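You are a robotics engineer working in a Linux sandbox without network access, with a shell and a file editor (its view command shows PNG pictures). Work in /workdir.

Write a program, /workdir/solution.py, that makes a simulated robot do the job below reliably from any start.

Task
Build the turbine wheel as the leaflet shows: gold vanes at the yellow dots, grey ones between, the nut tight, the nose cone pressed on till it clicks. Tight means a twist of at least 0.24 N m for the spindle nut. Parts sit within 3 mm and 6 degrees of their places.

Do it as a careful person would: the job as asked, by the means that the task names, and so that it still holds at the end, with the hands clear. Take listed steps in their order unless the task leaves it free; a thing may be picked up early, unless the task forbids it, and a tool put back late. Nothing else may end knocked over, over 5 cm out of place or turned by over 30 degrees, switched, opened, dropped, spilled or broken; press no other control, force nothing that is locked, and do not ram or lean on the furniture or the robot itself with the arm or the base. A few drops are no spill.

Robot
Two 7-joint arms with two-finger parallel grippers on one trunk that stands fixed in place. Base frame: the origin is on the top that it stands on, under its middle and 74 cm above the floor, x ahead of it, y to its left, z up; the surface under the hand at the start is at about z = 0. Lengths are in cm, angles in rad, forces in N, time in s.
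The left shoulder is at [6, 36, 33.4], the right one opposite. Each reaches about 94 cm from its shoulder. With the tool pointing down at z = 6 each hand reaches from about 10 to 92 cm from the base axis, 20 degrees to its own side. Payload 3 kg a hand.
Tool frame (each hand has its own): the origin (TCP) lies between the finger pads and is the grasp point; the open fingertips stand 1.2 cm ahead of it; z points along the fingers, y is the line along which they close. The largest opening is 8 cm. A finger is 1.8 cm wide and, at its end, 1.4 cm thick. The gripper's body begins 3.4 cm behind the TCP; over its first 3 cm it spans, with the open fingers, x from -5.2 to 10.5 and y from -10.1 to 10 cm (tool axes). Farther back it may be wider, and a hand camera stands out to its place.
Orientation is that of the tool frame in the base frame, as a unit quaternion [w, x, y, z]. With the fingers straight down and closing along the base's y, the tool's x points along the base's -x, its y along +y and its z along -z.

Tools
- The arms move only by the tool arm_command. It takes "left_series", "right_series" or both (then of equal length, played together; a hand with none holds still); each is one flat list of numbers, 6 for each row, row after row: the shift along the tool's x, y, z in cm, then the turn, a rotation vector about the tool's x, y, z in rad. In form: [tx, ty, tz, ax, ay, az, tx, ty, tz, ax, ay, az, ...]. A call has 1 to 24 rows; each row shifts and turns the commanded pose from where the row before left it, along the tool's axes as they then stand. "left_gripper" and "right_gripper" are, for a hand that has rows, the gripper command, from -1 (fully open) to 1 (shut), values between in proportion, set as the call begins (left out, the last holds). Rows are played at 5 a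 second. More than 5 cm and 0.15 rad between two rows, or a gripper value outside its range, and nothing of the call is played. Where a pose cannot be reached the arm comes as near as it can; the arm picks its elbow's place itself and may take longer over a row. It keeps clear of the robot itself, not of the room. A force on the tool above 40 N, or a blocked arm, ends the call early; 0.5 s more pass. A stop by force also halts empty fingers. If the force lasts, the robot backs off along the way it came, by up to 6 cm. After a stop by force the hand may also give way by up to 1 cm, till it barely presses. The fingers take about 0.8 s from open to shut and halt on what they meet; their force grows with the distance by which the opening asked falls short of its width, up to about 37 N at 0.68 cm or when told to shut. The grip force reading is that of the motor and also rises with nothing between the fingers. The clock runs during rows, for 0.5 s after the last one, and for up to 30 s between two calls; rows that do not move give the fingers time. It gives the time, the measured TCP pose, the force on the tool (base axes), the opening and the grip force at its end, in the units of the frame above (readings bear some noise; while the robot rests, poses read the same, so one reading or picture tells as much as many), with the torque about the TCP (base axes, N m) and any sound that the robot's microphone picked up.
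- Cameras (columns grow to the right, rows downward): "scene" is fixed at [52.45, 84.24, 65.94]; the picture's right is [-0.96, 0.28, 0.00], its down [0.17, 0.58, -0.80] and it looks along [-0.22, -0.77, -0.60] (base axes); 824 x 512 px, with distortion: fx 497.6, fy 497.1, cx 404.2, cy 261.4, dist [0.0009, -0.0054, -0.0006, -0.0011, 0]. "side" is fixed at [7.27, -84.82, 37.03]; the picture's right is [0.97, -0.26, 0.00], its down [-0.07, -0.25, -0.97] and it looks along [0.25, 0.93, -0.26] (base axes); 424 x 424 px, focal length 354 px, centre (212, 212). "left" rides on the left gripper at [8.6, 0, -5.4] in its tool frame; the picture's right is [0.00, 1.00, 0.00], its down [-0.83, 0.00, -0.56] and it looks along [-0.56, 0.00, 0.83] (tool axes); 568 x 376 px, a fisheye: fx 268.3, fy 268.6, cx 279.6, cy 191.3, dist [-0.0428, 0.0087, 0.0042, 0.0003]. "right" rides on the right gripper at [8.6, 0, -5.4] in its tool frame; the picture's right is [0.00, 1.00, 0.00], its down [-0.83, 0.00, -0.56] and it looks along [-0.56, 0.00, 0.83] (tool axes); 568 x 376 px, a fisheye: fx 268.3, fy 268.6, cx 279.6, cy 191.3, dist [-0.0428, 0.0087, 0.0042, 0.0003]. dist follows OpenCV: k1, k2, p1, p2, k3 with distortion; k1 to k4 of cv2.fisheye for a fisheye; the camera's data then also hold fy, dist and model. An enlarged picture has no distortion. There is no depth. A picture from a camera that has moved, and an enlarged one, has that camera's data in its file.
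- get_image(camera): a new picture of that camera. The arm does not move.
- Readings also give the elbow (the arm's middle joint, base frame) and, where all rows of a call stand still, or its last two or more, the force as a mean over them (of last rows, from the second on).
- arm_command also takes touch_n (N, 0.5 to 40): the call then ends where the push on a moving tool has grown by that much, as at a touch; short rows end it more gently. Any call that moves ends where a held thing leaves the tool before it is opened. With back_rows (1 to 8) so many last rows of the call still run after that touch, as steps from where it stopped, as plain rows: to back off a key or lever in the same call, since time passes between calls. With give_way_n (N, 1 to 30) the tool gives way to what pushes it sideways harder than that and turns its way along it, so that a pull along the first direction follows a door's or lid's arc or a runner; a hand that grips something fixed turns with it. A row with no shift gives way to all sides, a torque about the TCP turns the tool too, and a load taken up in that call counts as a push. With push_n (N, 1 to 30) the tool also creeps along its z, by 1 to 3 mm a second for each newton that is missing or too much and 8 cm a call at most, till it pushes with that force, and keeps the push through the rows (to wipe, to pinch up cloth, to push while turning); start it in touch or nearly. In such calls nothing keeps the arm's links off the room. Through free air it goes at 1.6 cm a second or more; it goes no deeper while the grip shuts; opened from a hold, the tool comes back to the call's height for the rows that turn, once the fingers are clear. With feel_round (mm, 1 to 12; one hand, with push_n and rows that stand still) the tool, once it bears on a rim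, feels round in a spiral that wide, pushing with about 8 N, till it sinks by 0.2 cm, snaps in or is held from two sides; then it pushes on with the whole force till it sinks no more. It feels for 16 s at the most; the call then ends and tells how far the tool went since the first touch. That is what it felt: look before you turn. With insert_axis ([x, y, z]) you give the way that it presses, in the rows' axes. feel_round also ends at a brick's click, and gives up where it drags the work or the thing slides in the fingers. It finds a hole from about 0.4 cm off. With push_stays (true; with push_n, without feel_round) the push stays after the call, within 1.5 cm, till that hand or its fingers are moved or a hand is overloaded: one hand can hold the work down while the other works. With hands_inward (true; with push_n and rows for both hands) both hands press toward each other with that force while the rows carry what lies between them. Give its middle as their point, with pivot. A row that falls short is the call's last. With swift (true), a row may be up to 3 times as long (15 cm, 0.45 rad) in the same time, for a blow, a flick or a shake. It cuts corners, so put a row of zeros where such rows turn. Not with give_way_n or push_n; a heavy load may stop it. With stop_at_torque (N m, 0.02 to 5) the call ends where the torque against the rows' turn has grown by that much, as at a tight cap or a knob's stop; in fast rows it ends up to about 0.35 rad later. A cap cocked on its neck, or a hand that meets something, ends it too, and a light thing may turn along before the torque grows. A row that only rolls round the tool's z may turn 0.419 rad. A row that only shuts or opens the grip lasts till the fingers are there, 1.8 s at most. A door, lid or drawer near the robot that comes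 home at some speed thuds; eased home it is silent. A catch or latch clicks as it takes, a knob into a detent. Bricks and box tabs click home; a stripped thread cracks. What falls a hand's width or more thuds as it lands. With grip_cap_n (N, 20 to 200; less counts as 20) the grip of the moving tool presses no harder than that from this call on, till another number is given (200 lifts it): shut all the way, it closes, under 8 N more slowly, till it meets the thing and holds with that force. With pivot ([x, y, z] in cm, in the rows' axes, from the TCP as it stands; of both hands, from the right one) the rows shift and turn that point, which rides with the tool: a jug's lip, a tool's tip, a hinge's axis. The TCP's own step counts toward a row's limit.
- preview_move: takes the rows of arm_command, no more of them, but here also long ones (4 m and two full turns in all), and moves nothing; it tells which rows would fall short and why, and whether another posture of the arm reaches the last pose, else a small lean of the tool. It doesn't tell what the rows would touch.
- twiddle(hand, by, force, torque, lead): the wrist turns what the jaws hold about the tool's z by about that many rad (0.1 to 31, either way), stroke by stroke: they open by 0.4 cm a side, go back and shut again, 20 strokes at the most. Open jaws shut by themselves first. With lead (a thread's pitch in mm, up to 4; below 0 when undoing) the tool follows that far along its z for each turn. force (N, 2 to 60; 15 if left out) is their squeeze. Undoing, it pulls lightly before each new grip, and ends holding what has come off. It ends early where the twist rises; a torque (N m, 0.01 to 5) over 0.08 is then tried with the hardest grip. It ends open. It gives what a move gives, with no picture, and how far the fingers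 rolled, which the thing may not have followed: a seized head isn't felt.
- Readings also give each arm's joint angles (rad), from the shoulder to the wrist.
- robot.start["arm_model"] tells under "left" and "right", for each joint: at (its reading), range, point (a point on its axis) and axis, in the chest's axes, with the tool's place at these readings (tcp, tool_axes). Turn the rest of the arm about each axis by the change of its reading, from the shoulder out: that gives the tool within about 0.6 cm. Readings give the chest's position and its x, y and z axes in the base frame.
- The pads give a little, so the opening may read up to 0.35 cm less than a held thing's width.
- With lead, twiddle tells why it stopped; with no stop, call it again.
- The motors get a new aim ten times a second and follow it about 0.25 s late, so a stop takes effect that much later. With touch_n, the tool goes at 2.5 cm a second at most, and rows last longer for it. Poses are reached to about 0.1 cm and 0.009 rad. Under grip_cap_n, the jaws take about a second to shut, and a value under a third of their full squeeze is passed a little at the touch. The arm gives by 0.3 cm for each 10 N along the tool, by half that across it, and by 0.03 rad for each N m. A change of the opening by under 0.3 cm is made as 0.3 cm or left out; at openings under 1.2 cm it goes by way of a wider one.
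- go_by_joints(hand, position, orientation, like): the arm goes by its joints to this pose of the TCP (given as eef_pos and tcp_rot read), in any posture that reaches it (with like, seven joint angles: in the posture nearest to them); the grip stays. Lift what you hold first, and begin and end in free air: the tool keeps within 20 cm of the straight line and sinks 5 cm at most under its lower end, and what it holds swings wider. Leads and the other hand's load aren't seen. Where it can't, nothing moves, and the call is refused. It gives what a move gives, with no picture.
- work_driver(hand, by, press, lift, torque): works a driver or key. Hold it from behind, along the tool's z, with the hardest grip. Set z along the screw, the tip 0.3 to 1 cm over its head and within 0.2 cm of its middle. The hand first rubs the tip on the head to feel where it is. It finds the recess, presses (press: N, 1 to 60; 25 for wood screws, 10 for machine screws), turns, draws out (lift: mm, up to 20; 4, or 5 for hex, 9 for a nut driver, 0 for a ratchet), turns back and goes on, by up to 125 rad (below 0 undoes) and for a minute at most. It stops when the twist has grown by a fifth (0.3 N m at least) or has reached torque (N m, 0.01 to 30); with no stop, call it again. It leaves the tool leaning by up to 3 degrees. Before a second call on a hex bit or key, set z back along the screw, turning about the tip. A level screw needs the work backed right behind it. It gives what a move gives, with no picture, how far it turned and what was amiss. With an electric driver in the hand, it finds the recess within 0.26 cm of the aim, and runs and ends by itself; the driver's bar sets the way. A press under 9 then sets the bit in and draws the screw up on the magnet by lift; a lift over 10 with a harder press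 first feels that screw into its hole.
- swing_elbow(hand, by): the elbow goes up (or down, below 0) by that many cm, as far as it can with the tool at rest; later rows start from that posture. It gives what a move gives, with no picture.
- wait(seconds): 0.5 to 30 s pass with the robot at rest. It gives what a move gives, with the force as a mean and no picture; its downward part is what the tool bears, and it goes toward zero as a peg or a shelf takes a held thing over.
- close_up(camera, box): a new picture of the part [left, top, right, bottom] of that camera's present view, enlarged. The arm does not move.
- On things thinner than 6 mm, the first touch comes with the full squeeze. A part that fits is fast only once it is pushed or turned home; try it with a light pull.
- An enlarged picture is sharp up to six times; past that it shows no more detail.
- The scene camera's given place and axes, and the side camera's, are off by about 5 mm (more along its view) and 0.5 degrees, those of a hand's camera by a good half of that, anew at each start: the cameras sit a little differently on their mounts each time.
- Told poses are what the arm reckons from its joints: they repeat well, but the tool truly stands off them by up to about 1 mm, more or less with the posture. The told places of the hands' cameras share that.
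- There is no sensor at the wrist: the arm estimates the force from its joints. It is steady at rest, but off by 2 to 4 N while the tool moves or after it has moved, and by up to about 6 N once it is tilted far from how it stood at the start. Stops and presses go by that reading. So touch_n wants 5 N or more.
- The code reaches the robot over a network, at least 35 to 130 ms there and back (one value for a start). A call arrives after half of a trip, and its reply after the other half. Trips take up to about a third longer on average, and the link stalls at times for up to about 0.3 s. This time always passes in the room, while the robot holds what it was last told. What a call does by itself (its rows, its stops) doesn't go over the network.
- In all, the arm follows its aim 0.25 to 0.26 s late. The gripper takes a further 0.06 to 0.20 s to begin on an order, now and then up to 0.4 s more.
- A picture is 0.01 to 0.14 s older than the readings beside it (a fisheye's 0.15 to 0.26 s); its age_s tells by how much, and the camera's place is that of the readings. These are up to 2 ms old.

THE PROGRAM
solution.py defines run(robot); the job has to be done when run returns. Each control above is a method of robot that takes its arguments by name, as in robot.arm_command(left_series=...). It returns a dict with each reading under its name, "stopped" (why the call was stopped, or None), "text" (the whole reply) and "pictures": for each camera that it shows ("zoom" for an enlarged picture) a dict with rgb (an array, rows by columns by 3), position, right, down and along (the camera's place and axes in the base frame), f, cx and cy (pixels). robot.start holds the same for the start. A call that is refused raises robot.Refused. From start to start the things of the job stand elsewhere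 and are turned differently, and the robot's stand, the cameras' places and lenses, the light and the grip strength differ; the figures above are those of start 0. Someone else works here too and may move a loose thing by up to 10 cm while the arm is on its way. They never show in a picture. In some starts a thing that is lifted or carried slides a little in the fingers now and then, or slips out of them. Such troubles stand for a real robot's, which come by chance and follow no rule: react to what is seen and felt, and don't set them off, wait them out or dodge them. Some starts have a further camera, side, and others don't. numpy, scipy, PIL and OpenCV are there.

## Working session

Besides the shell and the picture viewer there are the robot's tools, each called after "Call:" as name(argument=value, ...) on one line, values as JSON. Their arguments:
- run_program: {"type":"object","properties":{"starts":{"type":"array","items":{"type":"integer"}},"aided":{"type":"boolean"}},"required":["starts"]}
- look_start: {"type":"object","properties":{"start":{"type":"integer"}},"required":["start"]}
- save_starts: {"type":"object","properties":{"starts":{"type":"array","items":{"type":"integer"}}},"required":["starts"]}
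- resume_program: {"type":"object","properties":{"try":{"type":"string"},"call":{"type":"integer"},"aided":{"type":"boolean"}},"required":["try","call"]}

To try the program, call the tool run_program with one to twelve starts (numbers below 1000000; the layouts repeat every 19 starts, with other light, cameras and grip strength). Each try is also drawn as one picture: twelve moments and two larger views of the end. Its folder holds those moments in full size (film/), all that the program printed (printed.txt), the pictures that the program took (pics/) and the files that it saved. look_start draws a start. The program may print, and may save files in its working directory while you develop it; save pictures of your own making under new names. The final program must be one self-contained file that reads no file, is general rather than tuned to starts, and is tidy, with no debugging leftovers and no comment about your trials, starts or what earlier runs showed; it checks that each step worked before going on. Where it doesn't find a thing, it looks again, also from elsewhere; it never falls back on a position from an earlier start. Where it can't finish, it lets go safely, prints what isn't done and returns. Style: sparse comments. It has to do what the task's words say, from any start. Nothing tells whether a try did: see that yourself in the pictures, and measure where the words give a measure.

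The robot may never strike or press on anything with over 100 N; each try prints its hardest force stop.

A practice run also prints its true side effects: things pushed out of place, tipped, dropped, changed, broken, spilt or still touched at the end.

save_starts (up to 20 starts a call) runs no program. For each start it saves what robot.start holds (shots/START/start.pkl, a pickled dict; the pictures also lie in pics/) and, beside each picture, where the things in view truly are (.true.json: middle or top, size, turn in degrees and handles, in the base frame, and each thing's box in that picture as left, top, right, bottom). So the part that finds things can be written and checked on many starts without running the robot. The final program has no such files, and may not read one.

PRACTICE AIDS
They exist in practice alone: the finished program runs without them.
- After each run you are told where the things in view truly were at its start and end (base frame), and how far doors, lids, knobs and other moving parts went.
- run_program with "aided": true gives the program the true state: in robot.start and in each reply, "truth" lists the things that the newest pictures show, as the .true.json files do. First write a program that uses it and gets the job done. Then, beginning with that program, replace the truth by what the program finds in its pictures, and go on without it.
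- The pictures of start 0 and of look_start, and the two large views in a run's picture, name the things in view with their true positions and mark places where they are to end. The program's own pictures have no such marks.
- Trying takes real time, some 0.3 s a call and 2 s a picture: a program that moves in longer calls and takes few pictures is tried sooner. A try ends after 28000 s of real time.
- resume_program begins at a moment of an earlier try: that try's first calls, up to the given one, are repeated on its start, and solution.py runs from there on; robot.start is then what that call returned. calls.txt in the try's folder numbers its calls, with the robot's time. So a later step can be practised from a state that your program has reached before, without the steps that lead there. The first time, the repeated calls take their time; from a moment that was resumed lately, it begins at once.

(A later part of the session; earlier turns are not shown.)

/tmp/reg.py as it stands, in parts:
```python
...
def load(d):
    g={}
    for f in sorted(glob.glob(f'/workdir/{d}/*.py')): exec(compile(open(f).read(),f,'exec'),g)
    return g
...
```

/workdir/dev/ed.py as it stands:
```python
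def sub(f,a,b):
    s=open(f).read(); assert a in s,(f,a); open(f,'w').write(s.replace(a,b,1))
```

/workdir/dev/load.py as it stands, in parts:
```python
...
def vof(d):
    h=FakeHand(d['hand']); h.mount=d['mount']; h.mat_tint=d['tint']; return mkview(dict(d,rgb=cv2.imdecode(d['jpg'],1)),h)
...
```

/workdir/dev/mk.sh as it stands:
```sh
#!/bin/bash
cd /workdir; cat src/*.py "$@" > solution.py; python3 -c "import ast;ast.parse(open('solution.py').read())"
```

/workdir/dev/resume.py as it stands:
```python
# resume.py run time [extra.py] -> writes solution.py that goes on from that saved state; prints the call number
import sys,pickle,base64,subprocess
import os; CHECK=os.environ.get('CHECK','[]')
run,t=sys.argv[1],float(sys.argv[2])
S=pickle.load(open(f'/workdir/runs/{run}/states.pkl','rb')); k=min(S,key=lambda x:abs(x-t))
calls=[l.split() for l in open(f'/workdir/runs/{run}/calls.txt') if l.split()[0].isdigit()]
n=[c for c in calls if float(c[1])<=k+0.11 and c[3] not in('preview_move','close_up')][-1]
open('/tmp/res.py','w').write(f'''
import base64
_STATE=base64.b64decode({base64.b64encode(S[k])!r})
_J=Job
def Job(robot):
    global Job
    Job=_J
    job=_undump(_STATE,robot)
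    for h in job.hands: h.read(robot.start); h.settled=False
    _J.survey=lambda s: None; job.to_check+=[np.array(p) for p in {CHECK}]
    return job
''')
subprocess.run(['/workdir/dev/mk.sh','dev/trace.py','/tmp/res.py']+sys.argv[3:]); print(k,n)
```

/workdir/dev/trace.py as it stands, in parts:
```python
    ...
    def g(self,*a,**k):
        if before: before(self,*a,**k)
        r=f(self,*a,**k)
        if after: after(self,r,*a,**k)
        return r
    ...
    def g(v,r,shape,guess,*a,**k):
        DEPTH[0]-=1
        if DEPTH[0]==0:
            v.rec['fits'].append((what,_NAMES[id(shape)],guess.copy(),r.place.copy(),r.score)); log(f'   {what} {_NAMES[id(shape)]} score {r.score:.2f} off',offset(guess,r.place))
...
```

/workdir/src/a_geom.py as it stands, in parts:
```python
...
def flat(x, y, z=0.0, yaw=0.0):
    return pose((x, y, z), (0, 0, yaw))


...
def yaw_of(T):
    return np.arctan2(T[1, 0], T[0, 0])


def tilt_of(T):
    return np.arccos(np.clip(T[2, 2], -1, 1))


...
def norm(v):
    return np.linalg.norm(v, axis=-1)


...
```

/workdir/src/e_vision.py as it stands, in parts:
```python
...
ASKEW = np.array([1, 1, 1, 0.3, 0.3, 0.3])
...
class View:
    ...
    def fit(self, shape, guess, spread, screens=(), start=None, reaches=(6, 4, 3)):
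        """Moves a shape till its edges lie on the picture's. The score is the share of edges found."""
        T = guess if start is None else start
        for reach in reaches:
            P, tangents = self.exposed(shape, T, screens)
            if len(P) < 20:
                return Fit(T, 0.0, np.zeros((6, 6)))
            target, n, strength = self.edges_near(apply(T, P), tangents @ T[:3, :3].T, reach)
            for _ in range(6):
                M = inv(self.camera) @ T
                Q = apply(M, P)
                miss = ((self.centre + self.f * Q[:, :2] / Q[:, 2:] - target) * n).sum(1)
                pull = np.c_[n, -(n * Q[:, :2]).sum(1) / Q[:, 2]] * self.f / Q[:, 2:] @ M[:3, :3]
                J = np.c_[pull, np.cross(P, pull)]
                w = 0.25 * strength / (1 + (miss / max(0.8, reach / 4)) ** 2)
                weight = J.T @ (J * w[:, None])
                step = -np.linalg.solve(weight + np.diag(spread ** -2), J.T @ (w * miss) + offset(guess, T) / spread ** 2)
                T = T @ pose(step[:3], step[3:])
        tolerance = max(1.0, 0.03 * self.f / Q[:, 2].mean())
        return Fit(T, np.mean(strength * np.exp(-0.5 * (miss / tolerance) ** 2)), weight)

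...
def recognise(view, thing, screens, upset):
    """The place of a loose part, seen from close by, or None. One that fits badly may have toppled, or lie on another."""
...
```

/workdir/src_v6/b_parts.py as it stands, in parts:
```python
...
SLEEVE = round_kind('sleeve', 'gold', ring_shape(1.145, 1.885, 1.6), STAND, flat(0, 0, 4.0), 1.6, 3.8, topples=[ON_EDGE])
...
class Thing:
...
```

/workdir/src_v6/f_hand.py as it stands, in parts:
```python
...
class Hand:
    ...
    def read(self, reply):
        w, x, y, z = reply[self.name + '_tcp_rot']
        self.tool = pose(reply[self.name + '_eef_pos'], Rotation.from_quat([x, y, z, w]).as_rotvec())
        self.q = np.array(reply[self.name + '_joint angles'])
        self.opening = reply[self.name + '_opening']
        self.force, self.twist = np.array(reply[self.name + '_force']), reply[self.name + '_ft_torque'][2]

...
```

```bash
cd /workdir; cat > /tmp/t.py <<'E'
exec(open('dev/load.py').read())
D=pickle.load(open('runs/047_start79/views.pkl','rb'))
v=vof(D[3]); g=D[3]['fits'][0][2]; true=flat(50.9,22.3,2.5,yaw_of(g))
print(g); print(g[:3,:3]@g[:3,:3].T)
import inspect
s=np.linalg.solve
def sv(A,b):
    x=s(A,b); print(np.diag(A),b,x); return x
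np.linalg.solve=sv
f=v.fit(SLEEVE.shape,g,ASKEW,start=true,reaches=(4,))
E
python3 /tmp/t.py
```

```text
[[ 0.958 -0.288 -0.    50.771]
 [ 0.288  0.958 -0.    22.184]
 [ 0.     0.     1.     0.   ]
 [ 0.     0.     0.     1.   ]]
[[ 1. -0.  0.]
 [-0.  1.  0.]
 [ 0.  0.  1.]]
[37407.964 29347.27    613.156 61595.884 77539.401    11.111] [  94.396 -218.369  -15.961  321.265  148.505   -0.   ] [-0.174 -0.01  -0.059  0.001  0.123 -0.   ]
[36618.76  34678.155  1330.347 73153.455 79174.356    27.04 ] [ 82.137 -58.285 -45.765  84.524  73.161   0.739] [ 0.01  -0.047 -0.063 -0.03  -0.011  0.017]
[42782.511 38655.448  1596.245 81383.449 89343.302    86.906] [ -1.861 -43.628 -16.815  67.095 -25.5    -5.443] [ 0.004 -0.025 -0.013 -0.015 -0.004 -0.065]
[42772.42  38139.008  1588.049 81013.015 89742.15    572.021] [ 39.699 -19.138 -28.349  43.201  27.265  25.69 ] [0.016 0.037 0.201 0.014 0.006 0.263]
[ 9093.789  7801.78    181.777 17676.966 22156.993  1521.697] [  22.562  -63.042  -34.078  117.874  -17.14  -157.483] [ 0.325  0.174  1.642  0.044 -0.078 -0.504]
[390.481 423.822   6.725 959.596 877.133 157.177] [  2.91  -18.162 -10.402  27.321  -2.967  68.011] [ 0.087  0.015  0.357 -0.017 -0.05   0.507]
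```

```bash
cd /workdir; python3 - <<'E'
import sys; sys.path.insert(0,'dev')
from ed import sub
sub('src/e_vision.py',"J = np.c_[pull, np.cross(P, pull)]","J = np.c_[pull, np.cross(P, pull) * [1, 1, bool(shape.prisms)]]")
E
cat > /tmp/t.py <<'E'
exec(open('dev/load.py').read())
for run,idx in (('047_start79',(1,3,5,7,9,11)),('046_start80',(38,40,42,44,46,48))):
    D=pickle.load(open(f'runs/{run}/views.pkl','rb'))
    for i in idx:
        if not D[i]['fits']: continue
        v=vof(D[i]); g=D[i]['fits'][0][2]; t=time.time()
        p=recognise(v,Thing(SLEEVE,g),[],True)
        print(run,i,None if p is None else (Thing(SLEEVE,p).middle,round(tilt_of(p),2),round(v.fit(SLEEVE.shape,p,ASKEW).score,2)),round(time.time()-t,1))
E
python3 /tmp/t.py
cat > /tmp/reg2.py <<'E'
import sys,glob,pickle,re
def load(d):
    g={}
    for f in sorted(glob.glob(f'/workdir/{d}/*.py')): exec(compile(open(f).read(),f,'exec'),g)
    return g
import numpy as np,cv2,time,collections
cv2.setNumThreads(1)
G=[load('src_v6'),load('src')]
class H: pass
def view(g,d):
    h=H(); h.mount=d['mount']; h.mat_tint=d['tint']; h.tool=d['tool']; h.opening=d['opening']; R=d['tool'][:3,:3]@g['MOUNT'][:3,:3]
    return g['View'](dict(rgb=cv2.imdecode(d['jpg'],1),f=d['f'],cx=d['centre'][0],cy=d['centre'][1],right=R[:,0],down=R[:,1],along=R[:,2]),h)
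R=collections.defaultdict(list)
for run in sorted(glob.glob('/workdir/runs/046_*')+glob.glob('/workdir/runs/042_*')):
    D=pickle.load(open(run+'/views.pkl','rb')); mode=None
    for l in open(run+'/trace.txt'):
        if l.startswith('=='): mode=l.split()[1]
        m=re.match(r' view (\d+)',l)
        if m and mode=='take':
            d=D[int(m[1])]
            if not d['fits'] or 'vane' in d['fits'][0][1] or d['fits'][0][1]=='disc' or run.endswith('80'): continue
            out=[]
            for g in G:
                K={x.name:x for x in (g['STAND'],)+g['ORDER']}; k=K[d['fits'][0][1]]; v=view(g,d)
                p=g['recognise'](v,g['Thing'](k,d['fits'][0][2]),[g['Thing'](K[a],b) for a,b in d['built']],False)
                out.append(None if p is None else (g['Thing'](k,p).middle,v.fit(k.shape,p,np.full(6,1e-4),reaches=(3,)).score))
            if None in out or np.linalg.norm(out[0][0]-out[1][0])>0.06: print(run[-11:],m[1],k.name,out)
            else: R[k.name].append((out[0][1],out[1][1]))
for k,r in R.items(): print(k,len(r),np.min(r,0).round(2),np.mean(r,0).round(2))
E
python3 /tmp/reg2.py 2>&1 | cut -c1-220
```

```text
047_start79 1 (array([50.917, 22.256,  3.413]), np.float64(0.05), np.float64(0.87)) 4.0
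047_start79 3 (array([50.831, 22.364,  3.429]), np.float64(0.1), np.float64(0.87)) 3.5
047_start79 5 (array([50.885, 22.352,  3.416]), np.float64(0.13), np.float64(0.9)) 3.4
047_start79 7 (array([50.926, 22.339,  3.369]), np.float64(0.12), np.float64(0.93)) 3.4
047_start79 9 (array([50.912, 22.329,  3.422]), np.float64(0.08), np.float64(0.89)) 3.7
046_start80 38 (array([30.978, 34.636,  2.916]), np.float64(0.07), np.float64(0.84)) 4.6
046_start80 40 (array([30.983, 34.687,  2.932]), np.float64(0.08), np.float64(0.88)) 4.5
046_start80 42 (array([30.971, 34.665,  2.933]), np.float64(0.09), np.float64(0.9)) 4.5
046_start80 44 (array([31.   , 34.679,  2.893]), np.float64(0.07), np.float64(0.9)) 4.5
046_start80 46 (array([31.062, 34.688,  2.968]), np.float64(0.08), np.float64(0.86)) 4.6
046_start80 48 (array([31.034, 34.618,  2.903]), np.float64(0.06), np.float64(0.89)) 4.5
042_start68 28 sleeve [(array([13.55665523, 60.58598213,  0.79871244]), np.float64(0.7919406210236126)), (array([13.55809984, 60.57110959,  0.85909369]), np.float64(0.8456798846396333))]
042_start68 102 washer [(array([ 9.11413722, -6.69094611,  0.43458554]), np.float64(0.7612946646400354)), (array([ 9.09148386, -6.64640204,  0.38976811]), np.float64(0.8198967221314452))]
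042_start73 80 nut [(array([ 34.21146176, -45.17468208,   0.71045295]), np.float64(0.6697744126171903)), (array([ 34.25859221, -45.17127541,   0.76558593]), np.float64(0.7233320897580451))]
046_start66 84 nut [(array([ 39.0177752 , -40.91822098,   0.70773991]), np.float64(0.7529514785751872)), (array([ 38.97030339, -40.94666312,   0.76416191]), np.float64(0.7903201336521583))]
046_start75 25 sleeve [(array([16.79991961,  7.19960452,  0.80611151]), np.float64(0.7478677511055427)), (array([16.84477366,  7.19141175,  0.86941752]), np.float64(0.8488237062959025))]
046_start79 18 sleeve [(array([55.83196748, 30.37388887,  0.8061585 ]), np.float64(0.7774652018109752)), (array([55.81554436, 30.410887  ,  0.86874306]), np.float64(0.8465567041206811))]
046_start82 21 sleeve [(array([23.7928205 , 32.81100415,  0.81760488]), np.float64(0.8274914379297119)), (array([23.82786821, 32.7864682 ,  0.86289347]), np.float64(0.8612107932884406))]
046_start82 91 nut [(array([ 29.38794807, -34.81466065,   0.70736504]), np.float64(0.7011789842116877)), (array([ 29.43326727, -34.83420616,   0.74807616]), np.float64(0.7342298704419371))]
046_start88 19 sleeve [(array([31.23832548, 35.36603725,  0.8050906 ]), np.float64(0.7757694646642235)), (array([31.20691909, 35.31070411,  0.87527827]), np.float64(0.8139021778231722))]
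sleeve 28 [0.77 0.78] [0.83 0.84]
cover plate 21 [0.73 0.76] [0.81 0.82]
washer 34 [0.79 0.79] [0.88 0.88]
nut 15 [0.72 0.74] [0.82 0.82]
nose cone 19 [0.84 0.84] [0.89 0.89]
```

```bash
cd /workdir; python3 dev/resume.py 046_start79 215.7
```

```text
215.7 ['131', '215.7', 's', 'wait']
```

Call:
resume_program(try="046_start79", call=131)

```text
start 79: the program ran to its end; ended at 1113 s after 560 calls; force stops 0; side effects: none; picture: runs/048_start79/film.png
truly, at the start (base frame, cm): brass sleeve middle [55.8, 30.4, 0.8], turned 151.0 degrees; turbine disc middle [48.8, 18.0, 2.1], turned -106.0 degrees; gold turbine vane middle [21.9, 5.0, 1.1], turned 54.0 degrees; grey turbine vane middle [29.5, 8.7, 1.1], turned 85.0 degrees; gold turbine vane middle [31.8, 25.9, 1.1], turned 80.0 degrees; grey turbine vane middle [35.5, 13.8, 1.1], turned -72.0 degrees; gold turbine vane middle [38.0, 27.5, 1.1], turned 92.0 degrees; grey turbine vane middle [25.8, 21.3, 1.1], turned 106.0 degrees; gold turbine vane middle [31.6, -14.0, 1.1], turned -75.0 degrees; grey turbine vane middle [16.3, -11.9, 1.1], turned -109.0 degrees; gold turbine vane middle [37.1, -13.6, 1.1], turned -83.0 degrees; grey turbine vane middle [32.2, -23.2, 1.1], turned -85.0 degrees; gold turbine vane middle [22.8, -21.3, 1.1], turned 85.0 degrees; grey turbine vane middle [38.3, -22.6, 1.1], turned -100.0 degrees; cover plate middle [49.9, -11.2, 1.0], turned -9.0 degrees; thick washer middle [26.4, -33.7, 0.5], turned 42.0 degrees
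truly, at the end (base frame, cm): brass sleeve middle [37.4, 0.0, 4.8], turned 145.0 degrees; turbine disc middle [37.5, 0.0, 7.6], turned -150.0 degrees; gold turbine vane middle [43.4, -3.5, 6.9], turned -30.0 degrees; grey turbine vane middle [44.3, -0.1, 6.9], turned -1.0 degrees; gold turbine vane middle [43.4, 3.3, 6.9], turned 29.0 degrees; grey turbine vane middle [40.9, -6.0, 6.9], turned -61.0 degrees; gold turbine vane middle [37.5, -6.8, 6.9], turned -90.0 degrees; grey turbine vane middle [41.0, 5.9, 6.9], turned 59.0 degrees; gold turbine vane middle [31.6, -3.4, 6.9], turned -150.0 degrees; grey turbine vane middle [34.1, -5.9, 6.9], turned -120.0 degrees; gold turbine vane middle [31.6, 3.4, 6.9], turned 149.0 degrees; grey turbine vane middle [30.7, 0.0, 6.9], turned 180.0 degrees; gold turbine vane middle [37.6, 6.8, 6.9], turned 89.0 degrees; grey turbine vane middle [34.1, 5.9, 6.9], turned 120.0 degrees; cover plate middle [37.5, -0.1, 9.0], turned -10.0 degrees; thick washer middle [37.5, 0.0, 10.4], turned 71.0 degrees
Trying again: the gold vane was missed by the fingers.
The turbine wheel is built.
```

```bash
cd /workdir; python3 dev/resume.py 046_start75 761.3; python3 dev/resume.py 046_start88 722.4;  python3 dev/resume.py 046_start80 493.7
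```

```text
761.3 ['503', '761.3', 's', 'wait']
722.4 ['481', '722.4', 's', 'wait']
493.7 ['298', '493.7', 's', 'wait']
```

Call:
resume_program(try="046_start80", call=298)

```text
start 80: the program ran to its end; ended at 1415 s after 576 calls; force stops 0; side effects: none; picture: runs/049_start80/film.png
truly, at the start (base frame, cm): brass sleeve middle [23.8, 55.5, 0.8], turned 79.0 degrees; turbine disc middle [49.6, 39.5, 2.1], turned 0.0 degrees; gold turbine vane middle [28.6, 18.7, 1.1], turned 111.0 degrees; grey turbine vane middle [18.8, 20.2, 1.1], turned -160.0 degrees; gold turbine vane middle [30.6, 35.9, 1.1], turned 108.0 degrees; grey turbine vane middle [47.0, 27.2, 1.1], turned 104.0 degrees; gold turbine vane middle [39.3, 25.6, 1.1], turned -66.0 degrees; grey turbine vane middle [38.7, 41.2, 1.1], turned 122.0 degrees; gold turbine vane middle [23.9, 1.9, 1.1], turned -76.0 degrees; grey turbine vane middle [19.1, -5.6, 1.1], turned -82.0 degrees; gold turbine vane middle [34.5, -6.8, 1.1], turned -15.0 degrees; grey turbine vane middle [31.9, -14.3, 1.1], turned -89.0 degrees; gold turbine vane middle [12.5, -9.8, 1.1], turned -115.0 degrees; grey turbine vane middle [23.8, -16.5, 1.1], turned -92.0 degrees; cover plate middle [49.1, 5.3, 1.0], turned -167.0 degrees; thick washer middle [46.2, -14.1, 0.5], turned -11.0 degrees
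truly, at the end (base frame, cm): brass sleeve middle [37.5, 10.1, 4.8], turned 25.0 degrees; turbine disc middle [37.5, 10.0, 7.6], turned -31.0 degrees; gold turbine vane middle [31.5, 6.7, 6.9], turned -151.0 degrees; grey turbine vane middle [33.9, 4.1, 6.9], turned -121.0 degrees; gold turbine vane middle [37.6, 16.8, 6.9], turned 89.0 degrees; grey turbine vane middle [44.3, 9.8, 6.9], turned -1.0 degrees; gold turbine vane middle [37.3, 3.2, 6.9], turned -91.0 degrees; grey turbine vane middle [34.2, 16.0, 6.9], turned 119.0 degrees; gold turbine vane middle [43.3, 6.4, 6.9], turned -31.0 degrees; grey turbine vane middle [40.8, 3.9, 6.9], turned -61.0 degrees; gold turbine vane middle [43.4, 13.3, 6.9], turned 29.0 degrees; grey turbine vane middle [41.0, 15.8, 6.9], turned 59.0 degrees; gold turbine vane middle [31.7, 13.5, 6.9], turned 149.0 degrees; grey turbine vane middle [30.6, 10.1, 6.9], turned 179.0 degrees; cover plate middle [37.5, 9.9, 9.0], turned 11.0 degrees; thick washer middle [37.5, 10.0, 10.4], turned -12.0 degrees
The turbine wheel is built.
```

```bash
cd /workdir; python3 dev/resume.py 046_start75 761.3
```

```text
761.3 ['503', '761.3', 's', 'wait']
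```

Call:
resume_program(try="046_start75", call=503)

```text
start 75: the program ran to its end; ended at 1583 s after 490 calls; force stops 0; side effects: none; picture: runs/050_start75/film.png
truly, at the start (base frame, cm): brass sleeve middle [16.8, 7.2, 0.8], turned 163.0 degrees; turbine disc middle [53.2, 30.2, 2.1], turned 32.0 degrees; gold turbine vane middle [26.8, 6.6, 1.1], turned 54.0 degrees; grey turbine vane middle [31.0, 14.7, 1.1], turned -51.0 degrees; gold turbine vane middle [18.3, 21.1, 1.1], turned 75.0 degrees; grey turbine vane middle [45.2, 8.7, 1.1], turned 97.0 degrees; gold turbine vane middle [49.1, 16.1, 1.1], turned 67.0 degrees; grey turbine vane middle [38.0, 15.8, 1.1], turned 68.0 degrees; gold turbine vane middle [25.8, -6.8, 1.1], turned -79.0 degrees; grey turbine vane middle [29.3, -14.6, 1.1], turned -93.0 degrees; gold turbine vane middle [49.3, -7.9, 1.1], turned -107.0 degrees; grey turbine vane middle [17.6, -22.1, 1.1], turned -109.0 degrees; gold turbine vane middle [31.6, -22.2, 1.1], turned -67.0 degrees; grey turbine vane middle [45.3, -16.2, 1.1], turned -105.0 degrees; cover plate middle [57.1, -30.9, 1.0], turned 12.0 degrees; thick washer middle [26.3, -37.6, 0.5], turned 22.0 degrees
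truly, at the end (base frame, cm): brass sleeve middle [37.5, 0.0, 4.8], turned 137.0 degrees; turbine disc middle [37.5, 0.0, 7.6], turned -92.0 degrees; gold turbine vane middle [31.6, 3.6, 6.9], turned 149.0 degrees; grey turbine vane middle [44.3, -0.2, 6.9], turned -1.0 degrees; gold turbine vane middle [37.3, -6.8, 6.9], turned -92.0 degrees; grey turbine vane middle [41.1, 5.8, 6.9], turned 58.0 degrees; gold turbine vane middle [43.5, 3.3, 6.9], turned 28.0 degrees; grey turbine vane middle [30.6, 0.2, 6.9], turned 179.0 degrees; gold turbine vane middle [31.4, -3.2, 6.9], turned -151.0 degrees; grey turbine vane middle [34.2, 6.1, 6.9], turned 119.0 degrees; gold turbine vane middle [37.7, 6.9, 6.9], turned 88.0 degrees; grey turbine vane middle [33.9, -5.8, 6.9], turned -121.0 degrees; gold turbine vane middle [43.3, -3.5, 6.9], turned -32.0 degrees; grey turbine vane middle [40.8, -6.0, 6.9], turned -61.0 degrees; cover plate middle [37.4, 0.1, 9.0], turned 65.0 degrees; thick washer middle [37.5, 0.1, 10.4], turned 0.0 degrees
Trying again: the gold vane needs another grip.
Trying again: stopped (left hand): the held thing left the tool; the commanded pose is now the measured one.
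Trying again: the gold vane slipped out of the fingers.
Trying again: the gold vane needs another grip.
Trying again: the grey vane slipped out of the fingers.
Trying again: the grey vane slipped out of the fingers.
The turbine wheel is built.
```

```bash
cd /workdir; python3 dev/resume.py 046_start88 722.4
```

```text
722.4 ['481', '722.4', 's', 'wait']
```

Call:
resume_program(try="046_start88", call=481)

```text
start 88: the program ran to its end; ended at 1428 s after 399 calls; force stops 0; side effects: tw washer was dropped, not set down; tw blade was dropped, not set down; picture: runs/051_start88/film.png
truly, at the start (base frame, cm): brass sleeve middle [31.1, 35.3, 0.8], turned -71.0 degrees; turbine disc middle [55.7, 31.4, 2.1], turned -152.0 degrees; gold turbine vane middle [18.3, 8.2, 1.1], turned 90.0 degrees; grey turbine vane middle [29.5, 16.3, 1.1], turned 94.0 degrees; gold turbine vane middle [23.8, 17.1, 1.1], turned -101.0 degrees; grey turbine vane middle [43.6, 11.4, 1.1], turned 66.0 degrees; gold turbine vane middle [33.2, 28.2, 1.1], turned 96.0 degrees; grey turbine vane middle [36.6, 15.6, 1.1], turned 71.0 degrees; gold turbine vane middle [25.9, -7.9, 1.1], turned -89.0 degrees; grey turbine vane middle [22.2, -16.3, 1.1], turned -69.0 degrees; gold turbine vane middle [30.9, -12.2, 1.1], turned -99.0 degrees; grey turbine vane middle [36.9, -17.7, 1.1], turned -81.0 degrees; gold turbine vane middle [24.8, -28.6, 1.1], turned -25.0 degrees; grey turbine vane middle [34.8, -27.5, 1.1], turned -87.0 degrees; cover plate middle [51.8, -35.0, 1.0], turned -3.0 degrees; thick washer middle [45.2, -11.4, 0.5], turned -2.0 degrees
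truly, at the end (base frame, cm): brass sleeve middle [37.5, 0.0, 4.8], turned -94.0 degrees; turbine disc middle [37.5, 0.0, 7.6], turned -90.0 degrees; gold turbine vane middle [37.5, -6.9, 6.9], turned -90.0 degrees; grey turbine vane middle [34.0, -6.0, 6.9], turned -120.0 degrees; gold turbine vane middle [31.6, 3.4, 6.9], turned 150.0 degrees; grey turbine vane middle [41.0, -6.0, 6.9], turned -60.0 degrees; gold turbine vane middle [37.5, 6.8, 6.9], turned 90.0 degrees; grey turbine vane middle [40.9, 5.9, 6.9], turned 60.0 degrees; gold turbine vane middle [43.4, -3.4, 6.9], turned -30.0 degrees; grey turbine vane middle [30.6, 0.0, 6.9], turned -180.0 degrees; gold turbine vane middle [31.5, -3.4, 6.9], turned -150.0 degrees; grey turbine vane middle [44.3, 0.0, 6.9], turned 0.0 degrees; gold turbine vane middle [43.4, 3.4, 6.9], turned 30.0 degrees; grey turbine vane middle [34.1, 5.9, 6.9], turned 120.0 degrees; cover plate middle [37.5, 0.0, 9.0], turned 55.0 degrees; thick washer middle [37.5, 0.0, 10.4], turned 49.0 degrees
The turbine wheel is built.
```

```bash
cd /workdir; for r in 048 049 050 051; do python3 dev/rep.py $r; done
```

```text
048_start79 t=1113 cpu=50 shifts=1 refused=0 twists [0.25, 0.23, 0.16, 0.06]
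     313:the gold vane was missed by the fingers
     1103:press_cone HEARD snap F[-3.3  4.4 18. ]
049_start80 t=1415 cpu=47 shifts=2 refused=1 twists [0.26, 0.33, 0.22, 0.0]
     1406:press_cone HEARD snap F[-3.3  4.2 15.4]
050_start75 t=1583 cpu=66 shifts=5 refused=1 twists [0.22, 0.24, 0.22, -0.06]
     823:the gold vane needs another grip
     886:set_aside STOP stopped (left hand): the held thing lef
     886:stopped (left hand): the held thing left the tool; the comm
     886:the gold vane slipped out of the fingers
     900:the gold vane needs another grip
     1018:take STOP stopped in row 6 (right hand): the held
     1018:the grey vane slipped out of the fingers
     1132:take STOP stopped in row 6 (left hand): the held 
     1132:the grey vane slipped out of the fingers
     1574:press_cone HEARD snap F[-1.4 -3.5 18.3]
051_start88 t=1428 cpu=45 shifts=3 refused=1 twists [0.21, 0.28, 0.16, -0.01]
     1418:press_cone HEARD snap F[-2.5  0.  16.3]
```

```bash
cd /workdir; cp -r src src_v7; cat src/c_arm.py; awk 'length>120{print FILENAME":"FNR": "length}' src/*.py | wc -l; awk 'length>125{print FILENAME":"FNR": "$0}' src/*.py
```

```text
def signed_angle(a, b, axis):
    return np.arctan2((np.cross(a, b) * axis).sum(-1), (a * b).sum(-1))


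def spun(v, axis, a):
    """v turned by a about an axis that is square to it."""
    return v * np.cos(a)[..., None] + np.cross(axis, v) * np.sin(a)[..., None]


class Arm:
    """Closed-form kinematics of one arm, in the joint angles that the robot reports."""
    UPPER, FORE, CRANK, WRIST, TOOL = 31.6, 38.4, 8.25, 8.8, 20.7

    def __init__(self, name, start):
        model = start['arm_model'][name]
        self.name = name
        self.shoulder = np.add(model['point'][0], start['chest position'])
        self.side = np.sign(self.shoulder[1])
        self.limits = np.array(model['range'])
        self.sign = np.array([-self.side, 1, -self.side, 1, -self.side, 1, -self.side])

    def frames(self, q):
        """Tool pose, and the points and axes of the links, for any array of postures."""
        q = np.moveaxis(np.asarray(q, float) * self.sign, -1, 0)
        up = np.zeros(q.shape[1:] + (3,)) + [0, 0, 1]
        a2 = spun(np.array([0, 1.0, 0]), up, q[0])
        upper = spun(up, a2, q[1])
        a4 = spun(a2, upper, q[2])
        fore = spun(upper, a4, q[3])
        a6 = spun(a4, fore, q[4])
        z = spun(fore, a6, q[5])
        out = np.cross(z, a6)
        elbow = self.shoulder + self.UPPER * upper + self.CRANK * np.cross(a4, upper)
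        wrist = elbow - self.CRANK * np.cross(a4, fore) + self.FORE * fore
        y = spun(a6, z, q[6])
        T = np.zeros(q.shape[1:] + (4, 4))
        T[..., :3, :] = np.stack([np.cross(y, z), y, z, wrist + self.WRIST * out + self.TOOL * z], -1)
        T[..., 3, 3] = 1
        return T, dict(a2=a2, upper=upper, a4=a4, elbow=elbow, fore=fore, wrist=wrist, a6=a6, out=out)

    def tool(self, q):
        return self.frames(q)[0]

    def postures(self, T, q7):
        """All postures within the joint limits that reach T with one of the wrist rolls q7."""
        q7 = np.tile(q7, 4)
        bend, flip = np.repeat([[1, -1, 1, -1], [1, 1, -1, -1]], len(q7) // 4, 1)
        z, up = T[:3, 2], np.array([0, 0, 1.0])
        a6 = spun(T[:3, 1], z, -q7 * self.sign[6])
        out = np.cross(z, a6)
        w = T[:3, 3] - self.TOOL * z - self.WRIST * out - self.shoulder
        d = norm(w)
        la, lb = np.hypot(self.UPPER, self.CRANK), np.hypot(self.FORE, self.CRANK)
        ka, kb = np.arctan2(self.CRANK, self.UPPER), np.arctan2(self.CRANK, self.FORE)
        with np.errstate(invalid='ignore', divide='ignore'):
            q4 = PI + ka + kb - np.arccos((la ** 2 + lb ** 2 - d ** 2) / (2 * la * lb))
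            lean = np.arccos((lb ** 2 + d ** 2 - la ** 2) / (2 * lb * d)) + kb
            wo, wz = (w * out).sum(1), w @ z
            phi = np.arctan2(wz, wo) + bend * np.arccos(d * np.cos(lean) / np.hypot(wo, wz))
            fore = out * np.cos(phi)[:, None] + z * np.sin(phi)[:, None]
            a4 = np.cross(w, fore)
            a4 /= norm(a4)[:, None]
            upper = spun(fore, a4, -q4)
            a2 = np.cross(up, upper) * flip[:, None]
            a2 /= norm(a2)[:, None]
            q = np.c_[np.arctan2(-a2[:, 0], a2[:, 1]), signed_angle(up, upper, a2), signed_angle(a2, a4, upper), q4,
                      signed_angle(a4, a6, fore), wrap(signed_angle(fore, z, a6) - 1.3) + 1.3, q7 * self.sign[6]]
        q *= self.sign
        return q[self.slack(q) > 0]

    def slack(self, q):
        return np.minimum(q - self.limits[:, 0], self.limits[:, 1] - q).min(-1)

    def strain(self, q):
        """How unnatural a posture is, or how near a joint's end."""
        return np.abs(q) @ [0.15, 0, 0.5, 0, 0.3, 0, 0] + 6 * np.maximum(0.35 - self.slack(q), 0)

    def balls(self, q):
        """Balls (x, y, z, r) round the links: shoulder and upper arm, elbow, forearm and wrist, hand."""
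        T, f = self.frames(q)
        x, y, z, tcp = np.moveaxis(T[..., :3, :], -1, 0)
        shoulder, elbow, wrist = self.shoulder, f['elbow'], f['wrist']
        centres = [shoulder + 7 * f['a2'], shoulder - 7 * f['a2'], shoulder + 11 * f['upper'],
                   shoulder + 21 * f['upper'], elbow + 5.5 * f['a4'], elbow - 5.5 * f['a4'],
                   wrist - 26 * f['fore'], wrist - 17 * f['fore'] + 4 * f['a6'], wrist - 9 * f['fore'] + 7 * f['a6'],
                   wrist + 7.5 * f['a6'], wrist, tcp - 22 * z, tcp - 15 * z,
                   tcp - 7 * z + 7 * y, tcp - 7 * z - 7 * y, tcp - 7 * z + 8 * x, tcp - 2 * z]
        radii = [6.2, 6.2, 6.2, 6.2, 6, 6, 6, 5, 4.5, 5.5, 5.5, 5.5, 5, 4, 4, 3, 4]
        centres = np.stack(centres, -2)
        return np.concatenate([centres, np.broadcast_to(radii, centres.shape[:-1])[..., None]], -1)
29
src/b_parts.py:118:     spare = [[grip(x, y, 1.4, width, yaw + turn, pitch) for (x, y, width, yaw), turn, pitch in product(holds, (0, PI), LEANS)]
src/d_space.py:73:         sheet = [[0.8 + s * lean, y, s * height] for s in np.linspace(0, 1, 16) for y in np.linspace(-width / 2, width / 2, 22)]
src/e_vision.py:102:         grid = pixels[:, None, None] + steps[:, None, None] * n[:, None, None] + np.linspace(-3, 3, 5)[:, None] * t[:, None, None]
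src/e_vision.py:178:         colours, light = np.where(self.shows(pixels), self.colour[self.lookup(pixels)], 255), self.soft.mean(2)[self.lookup(pixels)]
src/f_hand.py:108:         failures = [(np.exp(-(offset(f.goal, path[-1])[:3] ** 2).sum() / 16 - norm(f.goal[:3, 2] - path[-1, :3, 2]) ** 2 / 0.05), f)
src/f_hand.py:146:                              box_gap(T, boxes, np.vstack([room.body, others]), ROOMY), room.hand_gap(T, boxes, scenery) - WIDE])
src/f_hand.py:150:             return (gaps(i, j) > need).all() and not any(np.allclose([nodes[i], nodes[j]], edge, atol=0.02) for edge in barred)
src/g_bench.py:115:                 and norm((t.middle - room.built[0].middle)[:2]) > 6.5 and norm((t.middle - room.leaflet[:, :3])[:, :2]).min() > 2
```

```bash
cd /workdir; awk 'length>120{print FILENAME":"FNR": "$0}' src/*.py | sed 's/src\///'
```

```text
b_parts.py:92:     def __init__(self, name, colour, shape, host=None, seats=(), grips=(), spare_grips=(), spins=12, turns=(0,), topples=()):
b_parts.py:118:     spare = [[grip(x, y, 1.4, width, yaw + turn, pitch) for (x, y, width, yaw), turn, pitch in product(holds, (0, PI), LEANS)]
b_parts.py:128: SLEEVE = round_kind('sleeve', 'gold', ring_shape(1.145, 1.885, 1.6), STAND, flat(0, 0, 4.0), 1.6, 3.8, topples=[ON_EDGE])
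b_parts.py:176:         """For a fallen part: the holds by which a tilt of the hand turns it toward upright, then those that only move it."""
d_space.py:73:         sheet = [[0.8 + s * lean, y, s * height] for s in np.linspace(0, 1, 16) for y in np.linspace(-width / 2, width / 2, 22)]
d_space.py:85:         return min(corners[..., 2].min() - self.floor + 0.15, self.wall - corners[..., 0].max(), box_gap(T, boxes, scenery))
d_space.py:93:         own = norm(balls[..., :4, None, :3] - balls[..., None, 9:, :3]) - balls[..., :4, None, 3] - balls[..., None, 9:, 3]
e_vision.py:102:         grid = pixels[:, None, None] + steps[:, None, None] * n[:, None, None] + np.linspace(-3, 3, 5)[:, None] * t[:, None, None]
e_vision.py:139:                 step = -np.linalg.solve(weight + np.diag(spread ** -2), J.T @ (w * miss) + offset(guess, T) / spread ** 2)
e_vision.py:172:         """The colours on a level plane, seen from above, where it is paler than the mat, and the grid of these places."""
e_vision.py:178:         colours, light = np.where(self.shows(pixels), self.colour[self.lookup(pixels)], 255), self.soft.mean(2)[self.lookup(pixels)]
e_vision.py:204:         merits = [cv2.filter2D(own, -1, inside) + 0.7 * cv2.filter2D(ground, -1, band) - 0.7 for _, inside, band in ways]
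e_vision.py:237:     """The place of a loose part, seen from close by, or None. One that fits badly may have toppled, or lie on another."""
e_vision.py:242:         fit = view.locate(kind.shape, place, about @ moves @ inv(about), lying(place) if spread is None else spread, screens)
e_vision.py:261:     reach = max(2.4 if t.kind is COVER and a.kind is not b.kind else min(-t.kind.low[0], t.kind.high[1]) for t in (a, b))
f_hand.py:70:         reply = self.call('arm_command', **{self.name + '_series': [0] * 6, self.name + '_gripper': 1 - min(width, 8) / 4})
f_hand.py:80:         centre = FISHEYE_CENTRE + FISHEYE_F * np.arctan2(np.hypot(x, y), z) * np.array([x, y]) / max(np.hypot(x, y), 1e-6)
f_hand.py:108:         failures = [(np.exp(-(offset(f.goal, path[-1])[:3] ** 2).sum() / 16 - norm(f.goal[:3, 2] - path[-1, :3, 2]) ** 2 / 0.05), f)
f_hand.py:115:             total = np.where(gap > 0.5, cost, np.inf) + 0.2 * (park is not self.other.park) + 0.2 * np.maximum(8 - gap, 0)
f_hand.py:146:                              box_gap(T, boxes, np.vstack([room.body, others]), ROOMY), room.hand_gap(T, boxes, scenery) - WIDE])
f_hand.py:150:             return (gaps(i, j) > need).all() and not any(np.allclose([nodes[i], nodes[j]], edge, atol=0.02) for edge in barred)
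g_bench.py:95:                     sightings.append((i, view.tool, inv(view.camera) @ fit.place, np.linalg.inv(np.linalg.cholesky(doubt))))
g_bench.py:101:             return np.concatenate([scale @ offset(seen, inv(tool @ mounts[i]) @ place) for i, tool, seen, scale in sightings]
g_bench.py:104:         x = least_squares(misses, np.r_[stand.place[:2, 3], yaw_of(stand.place), np.zeros(12)], loss='soft_l1', f_scale=2).x
g_bench.py:115:                 and norm((t.middle - room.built[0].middle)[:2]) > 6.5 and norm((t.middle - room.leaflet[:, :3])[:, :2]).min() > 2
h_job.py:212:                     best = min(best, (reach.cost + min(costs) + 0.2 * max(costs), thing, reach, path), key=lambda o: o[0])
h_job.py:329:             if squeeze > 15 and (self.nut_twist(hand, at_height(centred, NUT.seats[0][2, 3] + 1.45)) >= TIGHT or reached):
h_job.py:414:         """Takes up a part that is astray on the wheel, or that the wheel would put out of reach. False if there is none."""
h_job.py:416:         near = [t for t in self.room.loose if t.kind not in (SLEEVE, DISC) and self.off_axis(t.middle) < 24 and not t.aloft]
```

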